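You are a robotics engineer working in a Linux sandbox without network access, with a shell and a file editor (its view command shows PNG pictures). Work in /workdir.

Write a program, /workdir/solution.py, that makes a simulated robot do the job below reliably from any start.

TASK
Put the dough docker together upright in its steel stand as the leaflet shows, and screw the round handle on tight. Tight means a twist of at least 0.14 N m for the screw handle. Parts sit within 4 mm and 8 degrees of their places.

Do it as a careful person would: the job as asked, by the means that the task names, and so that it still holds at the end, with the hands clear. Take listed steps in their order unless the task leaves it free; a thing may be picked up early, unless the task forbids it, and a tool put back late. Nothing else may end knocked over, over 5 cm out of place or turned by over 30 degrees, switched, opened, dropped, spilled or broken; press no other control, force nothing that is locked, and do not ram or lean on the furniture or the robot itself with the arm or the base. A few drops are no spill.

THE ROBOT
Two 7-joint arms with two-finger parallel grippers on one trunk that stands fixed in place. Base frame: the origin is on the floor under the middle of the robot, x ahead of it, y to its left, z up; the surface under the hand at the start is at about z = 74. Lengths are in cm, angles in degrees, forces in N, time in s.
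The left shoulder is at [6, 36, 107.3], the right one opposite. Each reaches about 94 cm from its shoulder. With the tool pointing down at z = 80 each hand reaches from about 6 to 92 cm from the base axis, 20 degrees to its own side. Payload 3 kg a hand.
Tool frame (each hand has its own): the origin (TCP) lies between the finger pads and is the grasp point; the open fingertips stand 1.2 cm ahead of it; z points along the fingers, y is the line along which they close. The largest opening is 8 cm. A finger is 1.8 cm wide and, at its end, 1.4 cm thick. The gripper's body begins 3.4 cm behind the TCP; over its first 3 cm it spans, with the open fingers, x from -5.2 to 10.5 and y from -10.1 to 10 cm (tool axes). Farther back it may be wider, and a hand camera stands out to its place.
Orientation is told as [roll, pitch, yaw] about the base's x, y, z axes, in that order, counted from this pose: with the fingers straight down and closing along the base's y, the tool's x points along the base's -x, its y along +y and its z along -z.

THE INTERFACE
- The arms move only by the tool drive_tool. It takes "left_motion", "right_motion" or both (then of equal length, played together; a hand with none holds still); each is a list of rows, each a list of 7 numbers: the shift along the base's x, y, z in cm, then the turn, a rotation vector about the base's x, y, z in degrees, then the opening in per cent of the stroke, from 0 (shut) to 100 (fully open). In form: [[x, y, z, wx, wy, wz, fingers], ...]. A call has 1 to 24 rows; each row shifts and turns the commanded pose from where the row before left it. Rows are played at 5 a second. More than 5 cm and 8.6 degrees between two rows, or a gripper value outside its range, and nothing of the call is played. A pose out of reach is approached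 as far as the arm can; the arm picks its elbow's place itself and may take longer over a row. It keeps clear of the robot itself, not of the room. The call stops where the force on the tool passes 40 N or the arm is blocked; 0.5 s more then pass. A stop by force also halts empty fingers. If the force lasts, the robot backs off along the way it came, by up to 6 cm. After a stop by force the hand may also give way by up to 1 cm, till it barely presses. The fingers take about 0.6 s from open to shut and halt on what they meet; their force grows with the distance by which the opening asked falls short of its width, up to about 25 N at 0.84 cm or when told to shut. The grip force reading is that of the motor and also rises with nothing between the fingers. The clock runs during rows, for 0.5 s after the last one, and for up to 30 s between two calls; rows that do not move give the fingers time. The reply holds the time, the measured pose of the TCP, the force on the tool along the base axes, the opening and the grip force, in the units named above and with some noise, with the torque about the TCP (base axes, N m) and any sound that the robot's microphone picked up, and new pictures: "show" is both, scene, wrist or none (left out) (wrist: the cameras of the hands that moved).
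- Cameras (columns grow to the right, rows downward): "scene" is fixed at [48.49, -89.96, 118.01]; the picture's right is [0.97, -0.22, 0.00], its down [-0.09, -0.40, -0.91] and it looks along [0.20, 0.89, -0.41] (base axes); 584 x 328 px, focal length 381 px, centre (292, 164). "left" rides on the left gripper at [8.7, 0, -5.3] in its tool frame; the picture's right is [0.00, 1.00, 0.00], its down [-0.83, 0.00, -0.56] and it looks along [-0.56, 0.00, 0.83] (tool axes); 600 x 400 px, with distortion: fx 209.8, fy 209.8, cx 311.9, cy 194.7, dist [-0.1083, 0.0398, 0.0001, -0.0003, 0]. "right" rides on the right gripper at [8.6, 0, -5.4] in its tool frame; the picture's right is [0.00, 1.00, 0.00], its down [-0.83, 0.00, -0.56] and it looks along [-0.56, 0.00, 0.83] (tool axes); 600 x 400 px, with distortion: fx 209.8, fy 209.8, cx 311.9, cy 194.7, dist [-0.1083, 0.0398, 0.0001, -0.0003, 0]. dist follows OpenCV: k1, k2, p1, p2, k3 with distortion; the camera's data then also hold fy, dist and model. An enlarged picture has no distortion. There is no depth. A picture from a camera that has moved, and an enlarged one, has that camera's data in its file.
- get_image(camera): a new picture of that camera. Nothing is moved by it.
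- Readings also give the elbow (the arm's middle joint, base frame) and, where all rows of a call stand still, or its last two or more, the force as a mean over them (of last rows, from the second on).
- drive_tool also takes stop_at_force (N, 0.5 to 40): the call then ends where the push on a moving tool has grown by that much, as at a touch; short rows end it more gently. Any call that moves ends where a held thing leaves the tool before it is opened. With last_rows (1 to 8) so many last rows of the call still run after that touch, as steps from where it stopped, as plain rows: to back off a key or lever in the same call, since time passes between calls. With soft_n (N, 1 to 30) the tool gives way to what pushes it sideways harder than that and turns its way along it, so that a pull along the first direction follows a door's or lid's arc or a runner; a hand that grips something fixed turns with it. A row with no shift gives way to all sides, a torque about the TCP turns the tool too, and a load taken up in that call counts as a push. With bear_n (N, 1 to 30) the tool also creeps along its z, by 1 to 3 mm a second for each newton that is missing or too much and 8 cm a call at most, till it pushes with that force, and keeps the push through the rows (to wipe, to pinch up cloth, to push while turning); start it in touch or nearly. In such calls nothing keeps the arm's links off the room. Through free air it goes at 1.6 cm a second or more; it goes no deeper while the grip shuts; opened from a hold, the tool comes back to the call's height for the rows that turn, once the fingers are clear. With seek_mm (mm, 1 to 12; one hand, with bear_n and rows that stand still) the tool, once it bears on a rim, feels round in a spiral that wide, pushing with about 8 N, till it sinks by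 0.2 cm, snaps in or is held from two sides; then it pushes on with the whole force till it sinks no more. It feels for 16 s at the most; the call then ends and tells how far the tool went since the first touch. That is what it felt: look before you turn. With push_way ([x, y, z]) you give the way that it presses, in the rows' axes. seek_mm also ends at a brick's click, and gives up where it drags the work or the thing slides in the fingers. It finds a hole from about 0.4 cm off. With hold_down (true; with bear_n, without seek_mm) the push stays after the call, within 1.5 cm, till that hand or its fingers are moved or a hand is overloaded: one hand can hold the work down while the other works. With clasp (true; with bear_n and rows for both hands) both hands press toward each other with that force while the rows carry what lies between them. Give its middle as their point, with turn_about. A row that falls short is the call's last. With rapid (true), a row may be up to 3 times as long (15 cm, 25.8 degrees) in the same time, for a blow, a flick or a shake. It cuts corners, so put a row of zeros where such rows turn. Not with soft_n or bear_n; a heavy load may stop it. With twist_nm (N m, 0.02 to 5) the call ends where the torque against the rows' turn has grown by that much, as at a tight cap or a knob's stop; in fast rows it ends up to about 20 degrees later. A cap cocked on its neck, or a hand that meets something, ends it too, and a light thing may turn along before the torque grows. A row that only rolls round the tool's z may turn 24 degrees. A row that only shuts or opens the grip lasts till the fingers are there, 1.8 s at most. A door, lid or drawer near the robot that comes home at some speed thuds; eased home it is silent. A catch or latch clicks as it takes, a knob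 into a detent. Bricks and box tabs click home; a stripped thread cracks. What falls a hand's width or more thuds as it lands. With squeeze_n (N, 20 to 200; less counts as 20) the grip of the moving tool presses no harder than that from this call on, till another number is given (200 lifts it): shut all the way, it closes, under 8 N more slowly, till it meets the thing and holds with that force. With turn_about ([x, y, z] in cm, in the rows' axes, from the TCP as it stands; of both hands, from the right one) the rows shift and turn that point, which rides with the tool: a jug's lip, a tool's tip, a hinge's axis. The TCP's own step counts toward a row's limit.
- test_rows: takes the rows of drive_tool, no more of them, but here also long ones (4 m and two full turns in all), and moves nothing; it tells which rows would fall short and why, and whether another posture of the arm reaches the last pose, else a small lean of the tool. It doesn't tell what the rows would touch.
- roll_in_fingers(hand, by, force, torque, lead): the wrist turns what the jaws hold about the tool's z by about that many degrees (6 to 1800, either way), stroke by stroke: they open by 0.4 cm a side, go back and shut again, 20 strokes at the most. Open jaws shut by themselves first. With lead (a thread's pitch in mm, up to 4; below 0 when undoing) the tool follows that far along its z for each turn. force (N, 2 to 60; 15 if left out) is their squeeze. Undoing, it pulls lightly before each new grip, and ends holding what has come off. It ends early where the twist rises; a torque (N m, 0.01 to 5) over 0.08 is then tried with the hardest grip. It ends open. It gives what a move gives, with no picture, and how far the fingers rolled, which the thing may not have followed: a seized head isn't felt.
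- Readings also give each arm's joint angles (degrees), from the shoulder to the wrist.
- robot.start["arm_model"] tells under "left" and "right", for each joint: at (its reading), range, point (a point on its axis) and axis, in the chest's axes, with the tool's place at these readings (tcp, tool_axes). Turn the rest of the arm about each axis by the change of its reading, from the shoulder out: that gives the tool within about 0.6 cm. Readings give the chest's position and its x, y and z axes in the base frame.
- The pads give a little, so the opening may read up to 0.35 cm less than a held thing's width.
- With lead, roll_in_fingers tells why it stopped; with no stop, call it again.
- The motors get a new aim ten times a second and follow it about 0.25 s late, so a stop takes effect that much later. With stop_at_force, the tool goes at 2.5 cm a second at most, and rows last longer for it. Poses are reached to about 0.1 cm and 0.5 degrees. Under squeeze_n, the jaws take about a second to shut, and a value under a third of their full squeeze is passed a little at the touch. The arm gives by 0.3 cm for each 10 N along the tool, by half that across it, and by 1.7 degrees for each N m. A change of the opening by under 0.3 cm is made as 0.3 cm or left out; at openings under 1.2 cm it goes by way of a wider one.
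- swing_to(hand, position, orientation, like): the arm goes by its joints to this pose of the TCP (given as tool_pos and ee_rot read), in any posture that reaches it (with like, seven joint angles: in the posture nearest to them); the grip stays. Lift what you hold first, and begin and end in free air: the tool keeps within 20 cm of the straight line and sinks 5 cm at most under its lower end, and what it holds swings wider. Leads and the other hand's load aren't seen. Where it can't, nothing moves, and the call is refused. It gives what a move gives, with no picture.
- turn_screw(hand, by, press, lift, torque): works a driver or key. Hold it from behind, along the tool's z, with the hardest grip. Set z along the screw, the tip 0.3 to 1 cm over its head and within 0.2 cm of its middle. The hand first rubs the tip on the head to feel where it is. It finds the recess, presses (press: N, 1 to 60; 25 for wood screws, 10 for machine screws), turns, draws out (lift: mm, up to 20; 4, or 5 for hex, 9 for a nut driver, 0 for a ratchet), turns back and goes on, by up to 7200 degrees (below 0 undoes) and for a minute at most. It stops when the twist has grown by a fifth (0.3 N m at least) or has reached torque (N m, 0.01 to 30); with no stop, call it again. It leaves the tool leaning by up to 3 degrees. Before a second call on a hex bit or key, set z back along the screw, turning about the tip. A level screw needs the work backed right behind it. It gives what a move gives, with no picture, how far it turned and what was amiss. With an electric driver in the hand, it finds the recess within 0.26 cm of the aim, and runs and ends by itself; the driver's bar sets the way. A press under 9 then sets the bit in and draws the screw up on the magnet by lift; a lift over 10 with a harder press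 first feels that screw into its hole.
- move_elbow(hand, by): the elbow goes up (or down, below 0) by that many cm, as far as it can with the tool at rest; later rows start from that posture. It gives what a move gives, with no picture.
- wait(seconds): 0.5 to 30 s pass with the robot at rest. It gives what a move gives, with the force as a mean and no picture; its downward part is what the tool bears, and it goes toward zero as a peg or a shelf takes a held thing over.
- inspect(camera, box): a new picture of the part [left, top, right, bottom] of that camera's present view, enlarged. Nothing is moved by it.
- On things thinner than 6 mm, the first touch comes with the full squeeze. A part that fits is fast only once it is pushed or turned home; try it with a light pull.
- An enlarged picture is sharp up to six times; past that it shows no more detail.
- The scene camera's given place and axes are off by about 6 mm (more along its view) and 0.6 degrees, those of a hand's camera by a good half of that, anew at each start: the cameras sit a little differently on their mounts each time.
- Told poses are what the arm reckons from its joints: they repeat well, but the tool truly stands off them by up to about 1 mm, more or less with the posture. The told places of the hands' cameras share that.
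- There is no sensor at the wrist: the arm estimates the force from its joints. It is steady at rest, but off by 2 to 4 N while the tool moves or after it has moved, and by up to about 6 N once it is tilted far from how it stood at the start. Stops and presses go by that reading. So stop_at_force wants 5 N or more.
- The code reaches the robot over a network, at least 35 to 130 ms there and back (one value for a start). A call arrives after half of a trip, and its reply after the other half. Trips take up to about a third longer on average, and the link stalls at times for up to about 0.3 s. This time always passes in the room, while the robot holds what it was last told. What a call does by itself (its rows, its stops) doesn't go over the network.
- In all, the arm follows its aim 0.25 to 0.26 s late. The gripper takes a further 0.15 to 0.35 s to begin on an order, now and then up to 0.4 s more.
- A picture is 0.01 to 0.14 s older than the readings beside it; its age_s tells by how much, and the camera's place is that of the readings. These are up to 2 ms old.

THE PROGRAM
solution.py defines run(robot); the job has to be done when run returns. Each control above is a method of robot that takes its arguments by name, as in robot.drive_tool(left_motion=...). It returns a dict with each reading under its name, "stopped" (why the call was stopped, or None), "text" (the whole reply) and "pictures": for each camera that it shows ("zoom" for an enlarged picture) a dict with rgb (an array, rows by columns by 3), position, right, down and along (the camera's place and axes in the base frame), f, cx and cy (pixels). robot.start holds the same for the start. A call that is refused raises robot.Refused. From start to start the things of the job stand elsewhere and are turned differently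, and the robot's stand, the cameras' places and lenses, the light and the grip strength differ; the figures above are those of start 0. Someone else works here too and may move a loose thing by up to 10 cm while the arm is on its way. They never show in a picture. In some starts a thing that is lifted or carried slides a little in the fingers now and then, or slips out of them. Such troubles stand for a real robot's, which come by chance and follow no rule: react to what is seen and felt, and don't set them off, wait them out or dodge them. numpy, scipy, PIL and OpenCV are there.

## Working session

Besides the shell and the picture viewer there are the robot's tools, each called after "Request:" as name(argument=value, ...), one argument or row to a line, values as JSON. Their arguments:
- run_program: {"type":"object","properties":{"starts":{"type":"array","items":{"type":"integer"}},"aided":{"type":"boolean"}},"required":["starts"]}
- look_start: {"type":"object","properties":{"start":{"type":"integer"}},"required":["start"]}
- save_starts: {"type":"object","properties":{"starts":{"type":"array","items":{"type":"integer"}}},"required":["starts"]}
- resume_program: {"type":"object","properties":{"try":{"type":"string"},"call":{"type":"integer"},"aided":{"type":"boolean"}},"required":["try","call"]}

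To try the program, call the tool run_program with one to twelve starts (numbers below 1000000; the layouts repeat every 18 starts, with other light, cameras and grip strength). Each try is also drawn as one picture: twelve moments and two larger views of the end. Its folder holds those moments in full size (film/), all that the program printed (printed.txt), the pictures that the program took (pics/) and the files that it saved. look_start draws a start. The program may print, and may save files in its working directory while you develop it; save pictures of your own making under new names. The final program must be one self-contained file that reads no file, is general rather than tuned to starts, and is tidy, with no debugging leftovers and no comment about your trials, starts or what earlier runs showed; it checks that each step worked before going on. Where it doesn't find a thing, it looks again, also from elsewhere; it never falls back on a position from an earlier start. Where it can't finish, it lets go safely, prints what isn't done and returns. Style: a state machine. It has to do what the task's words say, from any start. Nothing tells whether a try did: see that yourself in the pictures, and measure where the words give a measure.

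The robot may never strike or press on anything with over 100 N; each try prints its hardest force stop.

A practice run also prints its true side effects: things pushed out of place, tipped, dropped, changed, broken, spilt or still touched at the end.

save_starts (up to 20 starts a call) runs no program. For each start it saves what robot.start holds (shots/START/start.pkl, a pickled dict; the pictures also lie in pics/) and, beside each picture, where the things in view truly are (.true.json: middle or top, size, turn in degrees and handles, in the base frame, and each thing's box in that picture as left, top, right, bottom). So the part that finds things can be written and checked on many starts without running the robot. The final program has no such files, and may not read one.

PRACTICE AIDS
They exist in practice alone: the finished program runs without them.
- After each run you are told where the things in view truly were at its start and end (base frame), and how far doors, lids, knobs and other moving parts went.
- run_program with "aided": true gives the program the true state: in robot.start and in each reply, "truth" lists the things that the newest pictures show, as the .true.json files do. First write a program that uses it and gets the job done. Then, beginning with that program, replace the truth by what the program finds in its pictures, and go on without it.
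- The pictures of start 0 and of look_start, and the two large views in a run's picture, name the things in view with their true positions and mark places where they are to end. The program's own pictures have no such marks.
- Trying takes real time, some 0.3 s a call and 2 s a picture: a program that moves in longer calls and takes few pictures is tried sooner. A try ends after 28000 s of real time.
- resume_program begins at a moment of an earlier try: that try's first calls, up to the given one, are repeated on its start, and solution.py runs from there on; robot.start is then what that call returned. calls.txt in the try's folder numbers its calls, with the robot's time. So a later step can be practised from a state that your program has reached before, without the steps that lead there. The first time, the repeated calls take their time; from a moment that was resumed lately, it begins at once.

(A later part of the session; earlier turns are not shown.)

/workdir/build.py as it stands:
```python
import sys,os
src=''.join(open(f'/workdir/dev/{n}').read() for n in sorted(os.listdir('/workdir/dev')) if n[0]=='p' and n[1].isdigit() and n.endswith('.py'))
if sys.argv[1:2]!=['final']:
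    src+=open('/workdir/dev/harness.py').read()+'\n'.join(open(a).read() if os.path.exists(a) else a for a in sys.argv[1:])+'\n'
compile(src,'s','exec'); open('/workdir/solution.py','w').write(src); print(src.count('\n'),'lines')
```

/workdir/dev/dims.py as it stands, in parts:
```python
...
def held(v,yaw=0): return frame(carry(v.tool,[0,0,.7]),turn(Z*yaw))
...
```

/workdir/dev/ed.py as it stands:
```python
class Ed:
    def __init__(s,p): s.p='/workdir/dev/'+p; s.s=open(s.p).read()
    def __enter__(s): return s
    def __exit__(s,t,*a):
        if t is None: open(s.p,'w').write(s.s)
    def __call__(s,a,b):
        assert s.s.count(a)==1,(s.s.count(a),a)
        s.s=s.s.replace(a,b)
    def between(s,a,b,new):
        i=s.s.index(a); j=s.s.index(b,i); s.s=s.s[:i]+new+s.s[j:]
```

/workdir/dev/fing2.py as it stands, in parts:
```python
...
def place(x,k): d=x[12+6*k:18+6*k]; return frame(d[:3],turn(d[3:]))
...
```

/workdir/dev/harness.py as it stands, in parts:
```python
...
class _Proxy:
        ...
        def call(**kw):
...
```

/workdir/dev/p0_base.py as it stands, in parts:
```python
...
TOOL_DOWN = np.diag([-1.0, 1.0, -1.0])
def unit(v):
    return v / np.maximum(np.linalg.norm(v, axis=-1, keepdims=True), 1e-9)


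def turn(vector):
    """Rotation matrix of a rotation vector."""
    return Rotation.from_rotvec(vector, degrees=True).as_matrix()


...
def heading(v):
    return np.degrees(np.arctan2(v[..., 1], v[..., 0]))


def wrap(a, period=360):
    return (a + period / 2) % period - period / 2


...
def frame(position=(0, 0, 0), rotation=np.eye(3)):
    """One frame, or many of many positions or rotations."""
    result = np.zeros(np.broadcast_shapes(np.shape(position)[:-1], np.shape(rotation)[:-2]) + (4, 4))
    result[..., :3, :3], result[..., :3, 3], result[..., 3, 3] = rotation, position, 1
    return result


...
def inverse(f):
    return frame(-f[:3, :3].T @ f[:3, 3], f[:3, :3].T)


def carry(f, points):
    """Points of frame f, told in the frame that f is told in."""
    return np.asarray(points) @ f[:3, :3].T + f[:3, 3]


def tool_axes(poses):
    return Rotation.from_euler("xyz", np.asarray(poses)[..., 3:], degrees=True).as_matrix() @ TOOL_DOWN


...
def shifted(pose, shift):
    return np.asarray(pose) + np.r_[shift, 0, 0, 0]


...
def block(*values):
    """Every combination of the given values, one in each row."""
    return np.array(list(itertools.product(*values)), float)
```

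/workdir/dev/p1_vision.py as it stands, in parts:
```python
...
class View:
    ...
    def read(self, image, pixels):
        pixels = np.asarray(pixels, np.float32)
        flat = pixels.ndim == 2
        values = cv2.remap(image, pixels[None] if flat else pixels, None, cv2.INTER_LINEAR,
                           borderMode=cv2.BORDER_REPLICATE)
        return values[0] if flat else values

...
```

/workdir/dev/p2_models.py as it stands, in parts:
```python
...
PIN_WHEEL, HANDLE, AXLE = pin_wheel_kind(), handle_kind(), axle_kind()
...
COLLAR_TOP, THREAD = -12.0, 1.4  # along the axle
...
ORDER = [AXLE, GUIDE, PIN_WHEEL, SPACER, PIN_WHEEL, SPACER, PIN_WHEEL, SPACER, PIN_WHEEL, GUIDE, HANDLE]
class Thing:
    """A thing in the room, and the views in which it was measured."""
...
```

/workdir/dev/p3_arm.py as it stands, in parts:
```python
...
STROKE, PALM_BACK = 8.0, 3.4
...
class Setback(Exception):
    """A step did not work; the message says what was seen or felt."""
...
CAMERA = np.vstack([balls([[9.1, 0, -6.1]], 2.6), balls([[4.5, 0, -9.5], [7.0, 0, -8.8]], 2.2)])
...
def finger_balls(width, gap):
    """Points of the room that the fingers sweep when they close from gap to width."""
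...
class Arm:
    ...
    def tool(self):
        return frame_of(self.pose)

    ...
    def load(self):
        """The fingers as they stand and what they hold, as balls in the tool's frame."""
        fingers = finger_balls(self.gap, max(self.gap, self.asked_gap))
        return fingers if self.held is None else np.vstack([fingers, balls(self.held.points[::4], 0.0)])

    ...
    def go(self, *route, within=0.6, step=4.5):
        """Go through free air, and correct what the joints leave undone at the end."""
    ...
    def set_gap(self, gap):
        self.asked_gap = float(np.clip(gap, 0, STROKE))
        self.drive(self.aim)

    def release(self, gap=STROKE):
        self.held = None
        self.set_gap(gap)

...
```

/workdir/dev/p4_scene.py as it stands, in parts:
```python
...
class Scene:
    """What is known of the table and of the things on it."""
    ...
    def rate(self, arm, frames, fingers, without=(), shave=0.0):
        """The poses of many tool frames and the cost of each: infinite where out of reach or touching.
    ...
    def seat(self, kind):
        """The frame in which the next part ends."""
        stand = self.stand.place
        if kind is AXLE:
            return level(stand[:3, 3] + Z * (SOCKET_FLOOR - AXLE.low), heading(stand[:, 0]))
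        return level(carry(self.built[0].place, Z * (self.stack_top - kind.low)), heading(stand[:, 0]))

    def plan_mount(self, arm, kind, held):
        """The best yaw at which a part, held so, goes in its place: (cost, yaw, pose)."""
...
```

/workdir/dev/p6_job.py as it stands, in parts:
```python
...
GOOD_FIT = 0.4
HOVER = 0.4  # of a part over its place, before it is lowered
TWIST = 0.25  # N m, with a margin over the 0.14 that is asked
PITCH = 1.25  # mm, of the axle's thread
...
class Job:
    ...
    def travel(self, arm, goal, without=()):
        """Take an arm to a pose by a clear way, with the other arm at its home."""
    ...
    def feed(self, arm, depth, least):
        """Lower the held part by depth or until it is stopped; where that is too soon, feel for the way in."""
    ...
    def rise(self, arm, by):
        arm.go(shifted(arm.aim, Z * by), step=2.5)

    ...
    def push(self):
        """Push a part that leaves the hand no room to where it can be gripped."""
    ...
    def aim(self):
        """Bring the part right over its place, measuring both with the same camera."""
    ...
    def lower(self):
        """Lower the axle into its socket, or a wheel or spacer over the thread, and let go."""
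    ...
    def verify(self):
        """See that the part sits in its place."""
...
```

```bash
cd /workdir && cat > /tmp/e1.py <<'EOF'
exec(open('/workdir/dev/ed.py').read())
with Ed('p4_scene.py') as e:
    e("(6 if kind is HANDLE else 48)","(81 if kind is HANDLE else 48)")
    e.between("        if kind in (HANDLE, AXLE):\n            askew", "        best = np.argmin(cost)\n        return cost[best], shifted(poses[best], -0.25", '''        if kind in (HANDLE, AXLE):
            slope = frame(rotation=turn(np.outer(heading(axes[..., 2]), Z)) @ turn(Y * 44) @ TOOL_DOWN)
            again = frame(places[:, :3, 3] + kind.grips[0] * axes[..., 2] + Z) @ slope
            onward = np.min([self.rate(other, again, finger_balls(kind.width, kind.width + 1))[1] for other in self.arms], axis=0)
            cost += np.where(slant == 0, 0, 5 + np.minimum(onward, 30))
        else:
            cost += 0.1 * np.abs(wrap(slant, 180))
''')
    e("block((0.2, 0.45, 0.7, 1.0, 1.4), range(-180, 180, 20))","block((0.2, 0.45, 0.7, 1.0, 1.4, 2.0, 2.8), range(-180, 180, 20))")
with Ed('p6_job.py') as e:
    e('''        if score > GOOD_FIT:
            held.place = place
        return score > GOOD_FIT
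''','''        if score > GOOD_FIT and held.kind is not AXLE:
            # One view tells the range poorly: it is set so that the part has moved, if at all, downward.
            ray, down = unit(place[:3, 3] - sights[0][0].camera[:3, 3]), unit(Z - view.tool[2, :3])
            stiffness = np.eye(3) - 0.95 * np.outer(down, down)
            moved = carry(place @ inverse(held.place), np.zeros(3))
            place[:3, 3] -= ray * (ray @ stiffness @ moved) / (ray @ stiffness @ ray + 0.08)
        if score > GOOD_FIT:
            held.place = place
        return score > GOOD_FIT
''')
    e('''        hang = -(arm.load()[:, :3] @ tool_axes(planned)[2]).min()
''','''        hang = -(np.vstack([arm.load(), CAMERA])[:, :3] @ tool_axes(planned)[2] - np.r_[arm.load()[:, 3], CAMERA[:, 3]]).min()
''') if False else None
    e('''        hang = -(arm.load()[:, :3] @ tool_axes(planned)[2]).min()
''','''        hanging = np.vstack([arm.load(), CAMERA])
        hang = (hanging[:, 3] - hanging[:, :3] @ tool_axes(planned)[2]).max()
''')
    e('''        return self.screw if kind is HANDLE else self.lower
''','''        return self.lower
''')
    e.between('    def lower(self):','    def verify(self):','''    def lower(self):
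        """Lower the axle into its socket, or another part over the thread, and let go."""
        arm, kind = self.arm, self.kind
        above = carry(arm.tool, arm.held.place[:3, 3])[2] - self.scene.seat(kind)[2, 3]
        if kind is AXLE:
            self.feed(arm, above + 0.2, above - 0.4)
        elif kind is HANDLE:
            self.feed(arm, above, HOVER + 0.3)
        else:
            headroom = (arm.held.place[2, 3] + PALM_BACK) / -arm.held.place[2, 2] - 0.45
            self.feed(arm, min(above - 0.15, HOVER - kind.low + min(headroom, 4.0)), THREAD + 0.75)
        arm.release()
        self.rise(arm, 5.5)
        return self.screw if kind is HANDLE else self.verify

    def screw(self):
        """Take the handle from above and start its thread under a light push."""
        self.retry, self.tight, scene = self.verify, False, self.scene
        grip = frame(Z * HANDLE_GRIP, TOOL_DOWN)
        _, arm, pose = min(((cost, arm, pose) for arm in self.arms
                            for cost, _, pose in [scene.plan_mount(arm, HANDLE, inverse(grip))]), key=lambda option: option[0])
        if pose is None:
            raise Setback("the handle is out of reach")
        self.arm, arm.asked_gap = arm, STROKE
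        pose = np.r_[carry(scene.seat(HANDLE), grip[:3, 3]), 0, 0, pose[5] + 45]
        self.travel(arm, shifted(pose, Z * 5))
        arm.go(pose, within=0.08, step=1.5)
        arm.set_gap(0)
        if abs(arm.gap - HANDLE.width) > 0.4:
            raise Setback(f"the fingers closed to {arm.gap:.1f} cm on the handle")
        arm.call("drive_tool", **{f"{arm.side}_motion": [[0, 0, 0, 0, 0, -15, 0]] * 6}, bear_n=5, twist_nm=TWIST)
        arm.aim = arm.pose
        arm.release()
        return self.tighten

    def tighten(self):
        """Roll the handle down its thread until the twist is reached twice running."""
        arm, felt = self.arm, False
        for _ in range(7):
            arm.go(np.r_[carry(self.scene.seat(HANDLE), Z * HANDLE_GRIP), 0, 0, arm.aim[5]], within=0.08, step=1.2)
            reply = arm.call("roll_in_fingers", hand=arm.side, by=900, force=20, torque=TWIST, lead=PITCH)
            arm.aim = arm.pose
            arm.release()  # all the way, since the handle may cling to a pad
            before, felt = felt, "torque asked for" in (reply["stopped"] or "")
            if before and felt and reply["fingers rolled"] < 120:
                self.tight = True
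                self.rise(arm, 6)
                return self.verify
        raise Setback("the handle does not get tight")

''')
    e("self.retry = self.tighten\n","self.retry = self.screw\n")
    e('PITCH = 1.25', 'HANDLE_GRIP = 2.6  # over its middle, when it is turned\nPITCH = 1.25')
EOF
python3 /tmp/e1.py; cat > dev/s_handle.py <<'EOF'
def _skip(job, name):
    s = job.scene
    if name == 'choose' and len(s.built) == 1:
        for k in ORDER[1:10]: s.built.append(Thing(k, s.seat(k)))
    return False
STOP_AT = _skip
Scene.lacking = (lambda f: lambda s, kind, found: f(s, kind, found) if kind in (AXLE, HANDLE) else ORDER.count(kind) - sum(p.kind is kind for p in found))(Scene.lacking)
EOF
export OMP_NUM_THREADS=1 OPENBLAS_NUM_THREADS=1; (python3 dev/t9.py 0 1 2 3 4 5 6 7 8 > /tmp/a1.txt 2>&1 &) ; python3 dev/t9.py 9 10 11 12 13 14 15 16 17 2>&1; sleep 5; cat /tmp/a1.txt
```

```text
9 axl:r0 gui:r10 pin:l30 spa:r10[0.22,0.20] pin:r0 spa:r0 pin:l0 spa:r0 pin:l20 gui:r0 han:r70 13s
10 axl:r0 gui:r10 pin:r0 spa:r10 pin:l0 spa:r0 pin:l0 spa:r45c$15 pin:l0 gui:r20 han:r50 15s
11 axl:r0 gui:r0 pin:l10 spa:r0 pin:r0 spa:r10c[0.17,-0.28]$18 pin:l0 spa:r0 pin:l20 gui:r40 han:r70 24s
12 axl:r20 gui:r30 pin:l0 spa:l20c[0.17,0.09]$20(3s) <move handle:r90*(11s) then r20c[0.17,-0.18]$15> pin:l10 spa:r110*c[0.50,0.14]$15 pin:l0 spa:r20 pin:l0 gui:r40 han:r30 49s
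13 axl:r0 gui:l0 pin:r0 spa:r0$11 pin:l0 spa:r10 pin:l10 spa:r60*[0.17,0.38] pin:l10 gui:r10 han:r80n 17s
14 axl:r0 gui:r0 pin:l0 spa:r0 pin:r0 spa:r0 pin:l10 spa:r0 pin:l10 gui:r10 han:r80n$11 15s
15 axl:r0 gui:l10 pin:r0 spa:r0 pin:l40[0.26,0.23]$11 spa:r0 pin:l0 spa:r120* pin:l10 gui:r10 han:r80c[0.33,-0.44]$22(5s) 24s
16 axl:r0 gui:r40 pin:r0 spa:r90* pin:l0 spa:r0 pin:l0 spa:r25c[0.10,1.31]$16 pin:l10 gui:r40 han:r80 15s
17 axl:r0 gui:l0 pin:l0 spa:r0 pin:l30 spa:r0 pin:l10 spa:r5c$15 pin:l10 gui:r10 han:r60 22s
0 axl:r0 gui:r30 pin:l10 spa:r0 pin:l10 spa:r0 pin:l10 spa:r0 pin:l10 gui:r10 han:r70n[0.16,0.41]$12(9s) 28s
1 axl:r0 gui:r10 pin:l0 spa:r80*[0.42,0.28] pin:r0 spa:r0 pin:l0 spa:r25c[0.17,2.80]$14 pin:l10 gui:r10 han:r80n$11(5s) 24s
2 axl:r0 gui:r0 pin:l10 spa:r0 pin:l0 spa:r60* pin:l0 spa:r0 pin:l10 gui:r40 han:r80n$15 21s
3 axl:r0 gui:r10 pin:r0 spa:r0 pin:l45c$13 spa:r10 pin:l10 spa:r10[0.16,1.72]$11 pin:l10 gui:r0 han:r60 16s
4 axl:r0 gui:r0 pin:r0 spa:r0 pin:l0 spa:r10 pin:l10 spa:r0 pin:l10 gui:r20[0.18,1.84] han:r50 12s
5 axl:r0 gui:r40 pin:r0 spa:r10 pin:l0 spa:r0 pin:l0 spa:r0 pin:r0 gui:r10 han:r50 15s
6 axl:r0 gui:r10 pin:l0 spa:r0n$14(3s) pin:l0 spa:r0 pin:l0 spa:r5c$13 pin:l0 gui:r0 han:r70 18s
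7 axl:r0 gui:r0 pin:l30 spa:r0 pin:r0 spa:r0 pin:l0 spa:r40$10 pin:l10 gui:r20 han:r70 7s
8 axl:r0 gui:r10 pin:r0 spa:r0 pin:l0 spa:r10 pin:l10 spa:r0 pin:l10 gui:r40 han:r50 9s
```

```bash
cd /workdir && python3 build.py dev/s_handle.py
```

```text
1843 lines
```

Request:
run_program(
  starts=[54,55,57,58,66,69],
  aided=true,
)

```text
start 54: the program ran to its end; ended at 562 s after 315 calls; force stops 0; side effects: none; picture: runs/022_start54/film.png
truly, at the start (base frame, cm): docker axle middle [76.4, -27.0, 85.0], turned -92.0 degrees; guide wheel middle [57.4, -31.9, 75.6], turned 12.0 degrees; pin wheel middle [78.4, 15.0, 75.9], turned 12.0 degrees; spacer middle [77.9, -31.2, 75.7], turned 56.0 degrees; pin wheel middle [53.1, 22.6, 74.7], turned 158.0 degrees; spacer middle [77.2, -39.8, 75.7], turned 6.0 degrees; pin wheel middle [68.9, 12.9, 75.9], turned 16.0 degrees; spacer middle [80.9, -24.3, 75.7], turned 114.0 degrees; pin wheel middle [68.5, 22.2, 75.9], turned 51.0 degrees; guide wheel middle [48.5, -40.6, 74.5], turned -44.0 degrees; screw handle middle [63.0, -16.6, 75.2], turned -116.0 degrees; docker stand middle [69.5, -8.5, 76.6], turned -90.0 degrees; axle board middle [69.2, -32.2, 76.1], turned -92.0 degrees; pin wheel board middle [68.5, 15.5, 75.0], turned -90.0 degrees; docker leaflet middle [95.6, -8.2, 87.3], turned -89.0 degrees
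truly, at the end (base frame, cm): docker axle middle [69.5, -8.5, 84.8], turned -90.0 degrees; guide wheel middle [57.4, -31.9, 75.6], turned 12.0 degrees; pin wheel middle [78.4, 15.0, 75.9], turned 12.0 degrees; spacer middle [77.9, -31.2, 75.7], turned 56.0 degrees; pin wheel middle [53.1, 22.6, 74.7], turned 158.0 degrees; spacer middle [77.2, -39.8, 75.7], turned 6.0 degrees; pin wheel middle [68.9, 12.9, 75.9], turned 16.0 degrees; spacer middle [80.9, -24.3, 75.7], turned 114.0 degrees; pin wheel middle [68.5, 22.2, 75.9], turned 51.0 degrees; guide wheel middle [48.5, -40.6, 74.5], turned -44.0 degrees; screw handle middle [69.5, -8.5, 97.6], turned -21.0 degrees; axle board middle [69.2, -32.2, 76.1], turned -92.0 degrees; sprinkles middle [48.5, 69.5, 77.3], turned 0.0 degrees; pin wheel board middle [68.5, 15.5, 75.0], turned -90.0 degrees
Step 1: the axle is in place.
Setback: the handle caught 0.0 cm down its way.
Setback: the handle caught 0.0 cm down its way.
Setback: the handle caught -0.3 cm down its way.
Setback: the left arm fell short of its pose.
Setback: the handle is not screwed home.
Setback: the left arm fell short of its pose.
Setback: the handle is not screwed home.
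Setback: the left arm fell short of its pose.
Setback: the handle is not screwed home.
Setback: the left arm fell short of its pose.
Not done: handle.

start 55: the program ran to its end; ended at 425 s after 180 calls; force stops 0; side effects: none; picture: runs/022_start55/film.png
truly, at the start (base frame, cm): docker axle middle [70.5, -22.0, 85.0], turned -90.0 degrees; guide wheel middle [53.4, -24.1, 75.7], turned 81.0 degrees; pin wheel middle [58.8, 10.9, 75.9], turned -139.0 degrees; spacer middle [61.2, -16.8, 75.2], turned -36.0 degrees; pin wheel middle [48.3, 26.1, 74.7], turned 23.0 degrees; spacer middle [61.7, -38.2, 75.1], turned -164.0 degrees; pin wheel middle [68.3, 10.7, 75.9], turned 136.0 degrees; spacer middle [77.9, -33.9, 74.5], turned 56.0 degrees; pin wheel middle [64.1, 23.8, 75.9], turned 146.0 degrees; guide wheel middle [55.1, -36.3, 75.7], turned 104.0 degrees; screw handle middle [64.8, -29.5, 76.4], turned -74.0 degrees; pin wheel board middle [62.7, 19.8, 75.0], turned -90.0 degrees; axle board middle [63.5, -27.5, 76.1], turned -90.0 degrees; docker stand middle [64.5, -3.5, 76.6], turned -90.0 degrees
truly, at the end (base frame, cm): docker axle middle [64.5, -3.5, 84.8], turned -91.0 degrees; guide wheel middle [53.4, -24.1, 75.7], turned 81.0 degrees; pin wheel middle [58.8, 10.9, 75.9], turned -139.0 degrees; spacer middle [61.2, -16.8, 75.2], turned -36.0 degrees; pin wheel middle [48.3, 26.1, 74.7], turned 23.0 degrees; spacer middle [61.7, -38.2, 75.1], turned -164.0 degrees; pin wheel middle [68.3, 10.7, 75.9], turned 136.0 degrees; spacer middle [77.9, -33.9, 74.5], turned 56.0 degrees; pin wheel middle [64.1, 23.8, 75.9], turned 146.0 degrees; guide wheel middle [55.1, -36.3, 75.7], turned 104.0 degrees; screw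 handle middle [64.5, -3.5, 96.8], turned -53.0 degrees; axle board middle [63.5, -27.5, 76.1], turned -90.0 degrees; pin wheel board middle [62.7, 19.8, 75.0], turned -90.0 degrees
Step 1: the axle is in place.
Setback: the handle caught -0.1 cm down its way.
Step 11: the handle is in place.
Done: the docker is together and its handle is tight.

start 57: the program ran to its end; ended at 297 s after 198 calls; force stops 0; side effects: none; picture: runs/022_start57/film.png
truly, at the start (base frame, cm): docker axle middle [75.9, -28.3, 85.0], turned -92.0 degrees; guide wheel middle [79.3, -42.0, 75.7], turned 152.0 degrees; pin wheel middle [65.0, 10.2, 75.9], turned -43.0 degrees; spacer middle [64.4, -34.2, 75.7], turned -101.0 degrees; pin wheel middle [64.8, 30.7, 74.7], turned -124.0 degrees; spacer middle [80.0, -25.6, 75.7], turned 25.0 degrees; pin wheel middle [79.1, 11.5, 75.4], turned -161.0 degrees; spacer middle [71.3, -38.7, 75.7], turned -56.0 degrees; pin wheel middle [71.3, 21.7, 75.9], turned -89.0 degrees; guide wheel middle [59.5, -39.8, 75.7], turned -165.0 degrees; screw handle middle [71.1, -33.2, 76.4], turned 111.0 degrees; pin wheel board middle [67.4, 17.1, 75.0], turned -89.0 degrees; docker stand middle [69.5, -8.5, 76.6], turned -90.0 degrees; axle board middle [68.8, -33.6, 76.1], turned -92.0 degrees
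truly, at the end (base frame, cm): docker axle middle [69.5, -8.5, 84.8], turned -90.0 degrees; guide wheel middle [79.3, -42.0, 75.7], turned 152.0 degrees; pin wheel middle [65.0, 10.2, 75.9], turned -43.0 degrees; spacer middle [64.4, -34.2, 75.7], turned -101.0 degrees; pin wheel middle [64.8, 30.7, 74.7], turned -124.0 degrees; spacer middle [80.0, -25.6, 75.7], turned 25.0 degrees; pin wheel middle [79.1, 11.5, 75.4], turned -161.0 degrees; spacer middle [71.3, -38.7, 75.7], turned -56.0 degrees; pin wheel middle [71.3, 21.7, 75.9], turned -89.0 degrees; guide wheel middle [59.5, -39.8, 75.7], turned -165.0 degrees; screw handle middle [69.5, -8.5, 97.6], turned -95.0 degrees; axle board middle [68.8, -33.6, 76.1], turned -92.0 degrees; pin wheel board middle [67.4, 17.1, 75.0], turned -89.0 degrees; sprinkles middle [48.5, 69.5, 77.3], turned 0.0 degrees
Step 1: the axle is in place.
Setback: the axle is not where it was.
Setback: the left arm fell short of its pose.
Setback: the handle is not screwed home.
Setback: the left arm fell short of its pose.
Setback: the handle is not screwed home.
Setback: the left arm fell short of its pose.
Setback: the handle is not screwed home.
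Setback: the left arm fell short of its pose.
Setback: the handle is not screwed home.
Setback: the left arm fell short of its pose.
Not done: handle.

start 58: the program ran to its end; ended at 372 s after 161 calls; force stops 0; side effects: none; picture: runs/022_start58/film.png
truly, at the start (base frame, cm): docker axle middle [70.5, -22.0, 85.0], turned -90.0 degrees; guide wheel middle [66.5, -37.2, 75.7], turned -178.0 degrees; pin wheel middle [57.5, 16.1, 75.9], turned -81.0 degrees; spacer middle [65.4, -21.0, 75.7], turned 59.0 degrees; pin wheel middle [48.3, 27.0, 74.7], turned 89.0 degrees; spacer middle [58.5, -22.8, 75.7], turned 105.0 degrees; pin wheel middle [74.0, 16.4, 75.9], turned 159.0 degrees; spacer middle [74.0, -35.5, 75.7], turned -21.0 degrees; pin wheel middle [63.1, 30.4, 75.9], turned -37.0 degrees; guide wheel middle [45.5, -31.7, 74.5], turned 164.0 degrees; screw handle middle [59.8, -33.3, 76.4], turned 36.0 degrees; axle board middle [63.5, -27.5, 76.1], turned -90.0 degrees; docker stand middle [64.5, -3.5, 76.6], turned -90.0 degrees; pin wheel board middle [62.6, 22.0, 75.0], turned -81.0 degrees; docker leaflet middle [90.0, 1.8, 87.3], turned -88.0 degrees
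truly, at the end (base frame, cm): docker axle middle [64.5, -3.5, 84.8], turned -90.0 degrees; guide wheel middle [66.5, -37.2, 75.7], turned -178.0 degrees; pin wheel middle [57.5, 16.1, 75.9], turned -81.0 degrees; spacer middle [65.4, -21.0, 75.7], turned 59.0 degrees; pin wheel middle [48.3, 27.0, 74.7], turned 89.0 degrees; spacer middle [58.5, -22.8, 75.7], turned 105.0 degrees; pin wheel middle [74.0, 16.4, 75.9], turned 159.0 degrees; spacer middle [74.0, -35.5, 75.7], turned -21.0 degrees; pin wheel middle [63.1, 30.4, 75.9], turned -37.0 degrees; guide wheel middle [45.5, -31.7, 74.5], turned 164.0 degrees; screw handle middle [64.5, -3.5, 96.8], turned -90.0 degrees; axle board middle [63.5, -27.5, 76.1], turned -90.0 degrees; pin wheel board middle [62.6, 22.0, 75.0], turned -81.0 degrees
Step 1: the axle is in place.
Step 11: the handle is in place.
Done: the docker is together and its handle is tight.

start 66: the program ran to its end; ended at 417 s after 169 calls; force stops 0; side effects: none; picture: runs/022_start66/film.png
truly, at the start (base frame, cm): docker axle middle [78.8, -6.6, 85.0], turned -85.0 degrees; guide wheel middle [84.8, -21.8, 75.5], turned -27.0 degrees; pin wheel middle [62.3, 27.0, 75.9], turned -123.0 degrees; spacer middle [85.0, -9.0, 75.0], turned -94.0 degrees; pin wheel middle [64.6, 41.9, 75.9], turned 75.0 degrees; spacer middle [78.9, 1.2, 74.5], turned 125.0 degrees; pin wheel middle [82.6, 34.4, 75.9], turned -119.0 degrees; spacer middle [73.6, -22.5, 75.7], turned 19.0 degrees; pin wheel middle [80.9, 43.7, 75.9], turned 138.0 degrees; guide wheel middle [61.2, -22.9, 75.5], turned 82.0 degrees; screw handle middle [72.4, -9.0, 76.4], turned 58.0 degrees; axle board middle [72.3, -12.7, 76.1], turned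 -85.0 degrees; pin wheel board middle [72.8, 35.1, 75.0], turned -91.0 degrees; docker stand middle [74.5, 11.5, 76.6], turned -90.0 degrees
truly, at the end (base frame, cm): docker axle middle [74.5, 11.6, 84.8], turned -90.0 degrees; guide wheel middle [84.8, -21.8, 75.5], turned -27.0 degrees; pin wheel middle [62.3, 27.0, 75.9], turned -123.0 degrees; spacer middle [85.0, -9.0, 75.0], turned -94.0 degrees; pin wheel middle [64.6, 41.9, 75.9], turned 75.0 degrees; spacer middle [78.9, 1.2, 74.5], turned 125.0 degrees; pin wheel middle [82.6, 34.4, 75.9], turned -119.0 degrees; spacer middle [73.6, -22.5, 75.7], turned 19.0 degrees; pin wheel middle [80.9, 43.7, 75.9], turned 138.0 degrees; guide wheel middle [61.2, -22.9, 75.5], turned 82.0 degrees; screw handle middle [74.5, 11.6, 96.8], turned -110.0 degrees; pin wheel board middle [72.8, 35.1, 75.0], turned -91.0 degrees
Step 1: the axle is in place.
Step 11: the handle is in place.
Done: the docker is together and its handle is tight.

start 69: the program ran to its end; ended at 488 s after 208 calls; force stops 0; side effects: none; picture: runs/022_start69/film.png
truly, at the start (base frame, cm): docker axle middle [70.5, -22.0, 85.0], turned -90.0 degrees; guide wheel middle [51.6, -19.1, 75.6], turned 50.0 degrees; pin wheel middle [59.6, 11.0, 75.9], turned -128.0 degrees; spacer middle [69.1, -34.9, 75.7], turned 78.0 degrees; pin wheel middle [48.3, 24.5, 74.7], turned 17.0 degrees; spacer middle [73.2, -39.0, 75.0], turned -3.0 degrees; pin wheel middle [73.6, 9.8, 75.6], turned -158.0 degrees; spacer middle [67.9, -26.5, 75.7], turned -101.0 degrees; pin wheel middle [71.0, 24.0, 75.9], turned -123.0 degrees; guide wheel middle [52.5, -33.7, 75.7], turned 45.0 degrees; screw handle middle [68.5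, -12.0, 75.2], turned -91.0 degrees; pin wheel board middle [63.5, 20.5, 75.0], turned -90.0 degrees; axle board middle [63.5, -27.5, 76.1], turned -90.0 degrees; docker stand middle [64.5, -3.5, 76.6], turned -90.0 degrees; docker leaflet middle [89.9, -5.4, 87.3], turned -87.0 degrees
truly, at the end (base frame, cm): docker axle middle [64.5, -3.5, 84.8], turned -93.0 degrees; guide wheel middle [51.6, -19.1, 75.6], turned 50.0 degrees; pin wheel middle [59.6, 11.0, 75.9], turned -128.0 degrees; spacer middle [69.1, -34.9, 75.7], turned 78.0 degrees; pin wheel middle [48.3, 24.5, 74.7], turned 17.0 degrees; spacer middle [73.2, -39.0, 75.0], turned -3.0 degrees; pin wheel middle [73.6, 9.8, 75.6], turned -158.0 degrees; spacer middle [67.9, -26.5, 75.7], turned -101.0 degrees; pin wheel middle [71.0, 24.0, 75.9], turned -123.0 degrees; guide wheel middle [52.5, -33.7, 75.7], turned 45.0 degrees; screw handle middle [64.5, -3.5, 96.8], turned -146.0 degrees; axle board middle [63.5, -27.5, 76.1], turned -90.0 degrees; pin wheel board middle [63.5, 20.5, 75.0], turned -90.0 degrees
Setback: the axle caught 0.7 cm down its way.
Step 1: the axle is in place.
Step 11: the handle is in place.
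Done: the docker is together and its handle is tight.
```

```bash
cd /workdir && ls && wc -l dev/p*.py && ls tries 2>/dev/null | tail -20; cat lg.sh
```

```text
build.py
dev
dev_bak_1100
dev_bak_1330
dev_bak_1430
lg.sh
mont.py
pics
runs
shots
solution.py
start0
  121 dev/p0_base.py
  215 dev/p1_vision.py
  155 dev/p2_models.py
  268 dev/p3_arm.py
  346 dev/p4_scene.py
  172 dev/p5_find.py
  393 dev/p6_job.py
 1670 total
#!/bin/bash
# lg.sh run [from] [to]  compact log
f=$( (ls -d runs/$1 2>/dev/null || ls -d runs/$1*) | head -1)/log.txt
grep -vE "None \['stops so far[^']*'\]$" $f | grep -vE 'STATE (choose|aim|lower|verify|pick)' | awk -v a=${2:-0} -v b=${3:-99999} '{n=substr($1,2)+0} n>=a && n<=b' | sed -e 's/  */ /g' | cut -c1-${W:-190}
```

```bash
cd /workdir && cat dev/p6_job.py
```

```text
# ---------------------------------------------------------------- the job

LOOK_HEIGHT = 99.0  # of the TCP: the open fingers pass over the axle's tip
SURVEYS = [((42, 36), (66, 36), (66, 10), (46, 12)), ((36, 48), (58, 54), (70, 24), (56, 2), (38, 18))]
GOOD_FIT = 0.4
HOVER = 0.4  # of a part over its place, before it is lowered
TWIST = 0.25  # N m, with a margin over the 0.14 that is asked
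HANDLE_GRIP = 2.6  # over its middle, when it is turned
PITCH = 1.25  # mm, of the axle's thread
SETBACKS_A_STEP, PICKS_A_STEP = 9, 12


class Job:
    """The state machine: each state is a method that returns the next one."""

    def __init__(self, robot):
        self.robot = robot
        self.arms = [Arm(robot, side) for side in ("left", "right")]
        self.scene = Scene(self.arms)
        self.arm = self.part = self.grasp = self.stroke = None
        self.retry = self.calibrate  # the state that follows a setback
        self.surveys = self.setbacks = self.picks = 0
        self.tight = False  # whether the handle has borne the twist

    def run(self, state):
        while state:
            try:
                state = state()
            except (Setback, self.robot.Refused) as setback:
                print(f"Setback: {setback}.")
                self.setbacks += 1
                state = self.recover if self.setbacks <= SETBACKS_A_STEP else self.give_up

    @property
    def kind(self):
        """The sort of part that is due."""
        return ORDER[len(self.scene.built)]

    # ---- shared moves

    def travel(self, arm, goal, without=()):
        """Take an arm to a pose by a clear way, with the other arm at its home."""
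        for other in self.arms:
            if other is not arm and apart(other.aim, other.home) > 1:
                other.go(*self.scene.route(other, other.home))
                other.raise_elbow()
        arm.go(*self.scene.route(arm, goal, without))
        arm.raise_elbow()

    def two_views(self, arm, points, attitude, height, margin, without, used=()):
        views = []
        for pose in self.scene.vantages(arm, points, attitude, height, without, used):
            self.travel(arm, pose)
            views.append(arm.look(points, margin))
        return views

    def measure_part(self, part):
        """Fit a loose part in two enlarged views, and from elsewhere if need be; forget it if it isn't there."""
        kind, used = part.kind, []
        arm = min(self.arms, key=lambda arm: apart(arm.shoulder, part.middle))
        attitude = [0, 0, heading(part.middle - arm.shoulder)]
        standing = kind is AXLE and part.place[2, 2] > 0.9
        points = part.points if standing else part.middle + circle(max(kind.radius, kind.high - kind.mark[2]), 0)
        while len(used) < 4:
            views = self.two_views(arm, points, attitude, LOOK_HEIGHT, 1.8, [part], used)
            if not views:
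                break
            place, score = (fit_part(part.shape, views, [part.place], (0.5, 0.5, 0.1, 1, 1, 0.5), 1.3) if standing
                            else fit_resting(kind, views, np.r_[part.middle[:2], self.scene.floor(part.middle[None])]))
            if score > GOOD_FIT:
                part.place, part.views = place, views
                part.place = self.scene.settle(part, views)[0]
                return
            used += views
        self.scene.loose.remove(part)

    def measure_in_hand(self, arm):
        """Correct the place of the held part, which may have slid in the fingers; False if it can't be made out."""
        held = arm.held
        far = held.kind.points[:, 2] < (-10 if held.kind is AXLE else np.inf)
        view = arm.look(carry(arm.tool, held.points[far]), 0.7, past_held=False)
        sights = [(view.seen_from(view.tool), held.kind.shape)]
        slack = [0.1, 0.03, 0.1, 1, 0.5 if held.kind is HANDLE else 3, 1 if held.kind is AXLE else 4]
        place, score = fit(sights, fit(sights, held.place, 2 * np.array(slack), slack=0.1, search=0.2)[0], slack, slack=0.1)
        for slide, tilt in ((0, 0), (0, -20), (0, 20), (1.5, 0)):
            guess = frame(Z * slide, turn(Y * tilt)) @ held.place
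            slid, better = fit(sights, guess, [0.6, 0.05, 0.6, 2, 15, 15], slack=0.1, search=1.2)
            slid, better = fit(sights, slid, slack, slack=0.1)
            if better > 1.25 * score:
                place, score = slid, better
        if score > GOOD_FIT and held.kind is not AXLE:
            # One view tells the range poorly: it is set so that the part has moved, if at all, downward.
            ray, down = unit(place[:3, 3] - sights[0][0].camera[:3, 3]), unit(Z - view.tool[2, :3])
            stiffness = np.eye(3) - 0.95 * np.outer(down, down)
            moved = carry(place @ inverse(held.place), np.zeros(3))
            place[:3, 3] -= ray * (ray @ stiffness @ moved) / (ray @ stiffness @ ray + 0.08)
        if score > GOOD_FIT:
            held.place = place
        return score > GOOD_FIT

    def feed(self, arm, depth, least):
        """Lower the held part by depth or until it is stopped; where that is too soon, feel for the way in."""
        start = arm.pose[2]
        for _ in range(3):
            arm.drive(shifted(arm.aim, Z * (start - depth - arm.aim[2])), stop_at_force=7)
            if start - arm.pose[2] > least:
                return
            arm.call("drive_tool", **{f"{arm.side}_motion": [[0] * 7] * 3}, bear_n=5, seek_mm=3, push_way=[0, 0, -1])
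            arm.aim = arm.pose
        raise Setback(f"the {self.kind.name} caught {start - arm.pose[2] - HOVER:.1f} cm down its way")

    def put_down(self, arm):
        """Put the held part on a free place of the table."""
        kind = arm.held.kind
        for _ in range(2):
            cost, pose, place = self.scene.plan_set_down(arm, kind, arm.held.place)
            if np.isinf(cost):
                raise Setback(f"there is no place to put the {kind.name} down")
            self.travel(arm, shifted(pose, Z * 2.5))
            before = arm.held.place
            self.measure_in_hand(arm)
            if angle(before[:3, 2], arm.held.place[:3, 2]) < 8:
                break
        pose = pose_near(place @ inverse(arm.held.place), pose)
        arm.go(shifted(pose, Z * 1.2), within=0.1, step=1.5)
        arm.drive(shifted(pose, -Z * 0.1), stop_at_force=6)
        arm.release(min(kind.width + 2, STROKE))
        self.scene.loose.insert(0, Thing(kind, place))
        self.rise(arm, 6)

    def rise(self, arm, by):
        arm.go(shifted(arm.aim, Z * by), step=2.5)

    # ---- states

    def calibrate(self):
        for arm in self.arms:
            for x, y in SURVEYS[0]:
                self.travel(arm, shifted(arm.home, [x - 42, (y - 36) * arm.outward, 0]))
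                if arm.calibrate():
                    break
            else:
                raise Setback(f"the {arm.side} camera can't make out its own fingers")
        self.retry = self.survey
        return self.survey

    def survey(self):
        """Look over the whole table and note where everything is."""
        scene, views = self.scene, []
        spots = SURVEYS[self.setbacks > 1 and self.surveys % 2]
        self.surveys += 1
        for arm in self.arms:
            own = []
            for x, y in spots:
                self.travel(arm, np.r_[x, y * arm.outward, arm.home[2:]])
                own.append(arm.look())
            arm.tone = wood_tone(own)
            for view in own:
                view.tone = arm.tone
            views += own
        scene.update(views)
        return self.measure

    def measure(self):
        """Look closely at each part that has only been sighted, and see that none is missing."""
        scene, self.retry = self.scene, self.survey
        while sighted := scene.weed():
            self.measure_part(sighted[0])
        if scene.newest and scene.lacking(self.kind, scene.loose):
            return self.verify
        scene.newest = None
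        missing = sorted({kind.name for kind in ORDER if scene.lacking(kind, scene.loose) > 0})
        if missing and self.setbacks < 2:
            raise Setback(f"not in sight: {', '.join(missing)}")
        return self.choose

    def choose(self):
        """Settle on the next part, or on one that is in its way, and on how to take it."""
        scene, self.retry = self.scene, self.survey
        if len(scene.built) == len(ORDER):
            return self.finish
        if self.picks == PICKS_A_STEP:
            return self.give_up
        if self.arm and self.arm.held:
            return self.aim
        due = [part for part in scene.near(scene.stand, np.inf) if part.kind is self.kind]
        for part in due:
            self.part, self.grasp = part, scene.plan_pick(part)
            for other in scene.near(part, 16) if self.grasp.cost > EASY + 5 else ():
                if scene.plan_pick(part, [other]).cost < self.grasp.cost - 3 and (aside := scene.plan_pick(other)).arm:
                    print(f"The {other.kind.name} is in the way of the {part.kind.name} and is taken first.")
                    self.part, self.grasp = other, aside
                    break
            if self.grasp.arm and (self.grasp.cost < EASY or self.picks % 4 != 3):
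                return self.pick
        for part in due:
            self.stroke = scene.plan_push(part)
            if self.stroke:
                self.part = part
                return self.push
        if due and self.grasp.arm:
            return self.pick
        raise Setback(f"no {self.kind.name} is in sight and within reach")

    def push(self):
        """Push a part that leaves the hand no room to where it can be gripped."""
        (arm, first, last), part = self.stroke, self.part
        self.arm, self.picks = arm, self.picks + 1
        print(f"The {part.kind.name} lies cramped and is pushed into the open.")
        arm.set_gap(0)
        self.travel(arm, shifted(first, Z * 5))
        arm.go(shifted(first, Z * 3), within=0.08)
        part.views = []
        if not arm.drive(first, stop_at_force=10):
            raise Setback(f"the fingers met something beside the {part.kind.name}")
        arm.drive(last, stop_at_force=10)
        part.place = frame((arm.pose - first)[:3] * [1, 1, 0]) @ part.place
        self.rise(arm, 6)
        arm.asked_gap = STROKE
        return self.measure

    def pick(self):
        """Take a last close look at the part, grip it and lift it."""
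        part, kind = self.part, self.part.kind
        _, arm, held, planned, gap = self.grasp
        self.arm, arm.asked_gap = arm, gap
        self.picks += 1
        closing = tool_axes(planned)[:, 1]
        upward = unit(Z - closing[2] * closing) * max(4.2, part.points[:, 2].max() - planned[2] + 2.4)
        self.travel(arm, shifted(planned, upward))
        points = part.points
        near = arm.look(points[np.linalg.norm(points - planned[:3], axis=1) < 8], 1.0)
        place, score = self.scene.settle(part, part.views + [near], search=0.4)
        pose = pose_near(place @ inverse(held), planned)
        if score < GOOD_FIT or np.linalg.norm((pose - planned)[:3]) > 0.6 or np.abs(pose - planned)[3:].max() > 12:
            part.views = []
            raise Setback(f"the {kind.name} is not where it was")
        part.place = place
        arm.go(shifted(pose, upward * 0.6), within=0.08)
        if not arm.drive(pose, stop_at_force=10) and np.linalg.norm(arm.pose[:3] - pose[:3]) > 0.3:
            part.views = []
            raise Setback(f"the fingers met something on their way to the {kind.name}")
        self.scene.loose.remove(part)
        held = inverse(arm.tool) @ place
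        arm.set_gap(0)
        if not -0.55 < arm.gap - kind.width < 0.3:
            raise Setback(f"the fingers closed to {arm.gap:.1f} cm on the {kind.name}")
        held[1, 3] -= carry(held, Z * kind.grips[0])[1]
        arm.held = Thing(kind, held)
        arm.go(shifted(arm.aim, Z * 4.5), step=1.2)
        return self.aim

    def aim(self):
        """Bring the part right over its place, measuring both with the same camera."""
        arm, scene, kind = self.arm, self.scene, self.arm.held.kind
        cost, yaw, planned = scene.plan_mount(arm, kind, arm.held.place)
        if np.isinf(cost):
            return self.set_down
        target = scene.stand if kind is AXLE else scene.built[0]
        marks = carry(target.place, circle(1.5, STAND.high, 8) if kind is AXLE else AXLE.solids[0].points[::4])
        hanging = np.vstack([arm.load(), CAMERA])
        hang = (hanging[:, 3] - hanging[:, :3] @ tool_axes(planned)[2]).max()
        views = self.two_views(arm, marks, planned[3:], marks[:, 2].max() + hang + 3, 1.6, [target])
        if not self.measure_in_hand(arm):
            raise Setback(f"the {kind.name} can't be made out in the fingers")
        mouth = scene.find_mouth(views)
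        cost, yaw, planned = scene.plan_mount(arm, kind, arm.held.place)
        if np.isinf(cost):
            return self.set_down
        over = pose_near(level(mouth + Z * (HOVER - kind.low), yaw) @ inverse(arm.held.place), planned)
        self.retry, scene.newest = self.verify, Thing(kind, scene.seat(kind))
        self.travel(arm, shifted(over, Z * 2), without=[scene.newest])
        arm.go(over, within=0.04, step=1.2)
        return self.lower

    def lower(self):
        """Lower the axle into its socket, or another part over the thread, and let go."""
        arm, kind = self.arm, self.kind
        above = carry(arm.tool, arm.held.place[:3, 3])[2] - self.scene.seat(kind)[2, 3]
        if kind is AXLE:
            self.feed(arm, above + 0.2, above - 0.4)
        elif kind is HANDLE:
            self.feed(arm, above, HOVER + 0.3)
        else:
            headroom = (arm.held.place[2, 3] + PALM_BACK) / -arm.held.place[2, 2] - 0.45
            self.feed(arm, min(above - 0.15, HOVER - kind.low + min(headroom, 4.0)), THREAD + 0.75)
        arm.release()
        self.rise(arm, 5.5)
        return self.screw if kind is HANDLE else self.verify

    def screw(self):
        """Take the handle from above and start its thread under a light push."""
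        self.retry, self.tight, scene = self.verify, False, self.scene
        grip = frame(Z * HANDLE_GRIP, TOOL_DOWN)
        _, arm, pose = min(((cost, arm, pose) for arm in self.arms
                            for cost, _, pose in [scene.plan_mount(arm, HANDLE, inverse(grip))]), key=lambda option: option[0])
        if pose is None:
            raise Setback("the handle is out of reach")
        self.arm, arm.asked_gap = arm, STROKE
        pose = np.r_[carry(scene.seat(HANDLE), grip[:3, 3]), 0, 0, pose[5] + 45]
        self.travel(arm, shifted(pose, Z * 5))
        arm.go(pose, within=0.08, step=1.5)
        arm.set_gap(0)
        if abs(arm.gap - HANDLE.width) > 0.4:
            raise Setback(f"the fingers closed to {arm.gap:.1f} cm on the handle")
        arm.call("drive_tool", **{f"{arm.side}_motion": [[0, 0, 0, 0, 0, -15, 0]] * 6}, bear_n=5, twist_nm=TWIST)
        arm.aim = arm.pose
        arm.release()
        return self.tighten

    def tighten(self):
        """Roll the handle down its thread until the twist is reached twice running."""
        arm, felt = self.arm, False
        for _ in range(7):
            arm.go(np.r_[carry(self.scene.seat(HANDLE), Z * HANDLE_GRIP), 0, 0, arm.aim[5]], within=0.08, step=1.2)
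            reply = arm.call("roll_in_fingers", hand=arm.side, by=900, force=20, torque=TWIST, lead=PITCH)
            arm.aim = arm.pose
            arm.release()  # all the way, since the handle may cling to a pad
            before, felt = felt, "torque asked for" in (reply["stopped"] or "")
            if before and felt and reply["fingers rolled"] < 120:
                self.tight = True
                self.rise(arm, 6)
                return self.verify
        raise Setback("the handle does not get tight")

    def verify(self):
        """See that the part sits in its place."""
        arm, scene, kind = self.arm, self.scene, self.kind
        part, self.retry = Thing(kind, scene.seat(kind)), self.survey
        arm.asked_gap = STROKE
        attitude, height = [0, 0, heading(part.middle - arm.shoulder)], max(LOOK_HEIGHT, part.points[:, 2].max() + 4)
        guesses = [part.place @ level((0, 0, 0), a) for a in ((0, 10, 20) if kind is PIN_WHEEL else (0,))]
        guesses += [frame(Z * up) @ part.place for up in (0.5, 1.0) if kind is HANDLE]
        spread, used = (0.1, 0.1, 0.2, 1, 1, 0.5 if kind is AXLE else 4), []
        for quick in (True, False, False)[kind in (AXLE, HANDLE):]:
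            views = ([arm.look(part.points)] if quick else
                     self.two_views(arm, part.points, attitude, height, 1.0, [scene.newest, *scene.built], used))
            used += views
            place, score = fit_part(part.shape, views, guesses, spread, search=0.3) if views else (None, 0)
            if score > GOOD_FIT and abs(place[2, 3] - part.place[2, 3]) < 0.35 and (self.tight or kind is not HANDLE):
                break
            if score > GOOD_FIT and kind is HANDLE:
                self.retry = self.screw
                raise Setback("the handle is not screwed home")
        else:
            raise Setback(f"the {kind.name} is not in its place")
        if kind is AXLE:
            part.place = place
        scene.built.append(part)
        scene.newest, self.setbacks, self.picks = None, 0, 0
        print(f"Step {len(scene.built)}: the {kind.name} is in place.")
        return self.choose

    def set_down(self):
        """Put the part down so that it can be taken in a better way or by the other arm."""
        self.put_down(self.arm)
        return self.measure

    def recover(self):
        """Back out, and go on from what is now the case."""
        for arm in self.arms:
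            if arm.held is None and arm.asked_gap < arm.gap + 0.3 < STROKE:
                arm.release(arm.gap + 1.0)
            if arm.aim[2] < arm.home[2] - 1:
                arm.drive(shifted(arm.aim, Z * 5), step=2.5)
                arm.aim = arm.pose
            if arm.held is None:
                arm.asked_gap = STROKE
        if self.arm and self.arm.held:
            self.retry, self.scene.newest = self.survey, None
            return (self.set_down, self.aim, self.survey)[self.setbacks % 3]
        return self.retry

    def give_up(self):
        """Let go safely and tell what is left."""
        for arm in self.arms:
            for step in (self.recover, lambda: arm.held and self.put_down(arm)):
                with contextlib.suppress(Setback, self.robot.Refused):
                    step()
        return self.finish

    def finish(self):
        """Take the hands away and tell how far the job got."""
        for arm in self.arms:
            with contextlib.suppress(Setback, self.robot.Refused):
                arm.go(*self.scene.route(arm, arm.home))
        left = [kind.name for kind in ORDER[len(self.scene.built):]]
        print(f"Not done: {', '.join(left)}." if left else "Done: the docker is together and its handle is tight.")


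def run(robot):
    job = Job(robot)
    job.run(job.calibrate)
```

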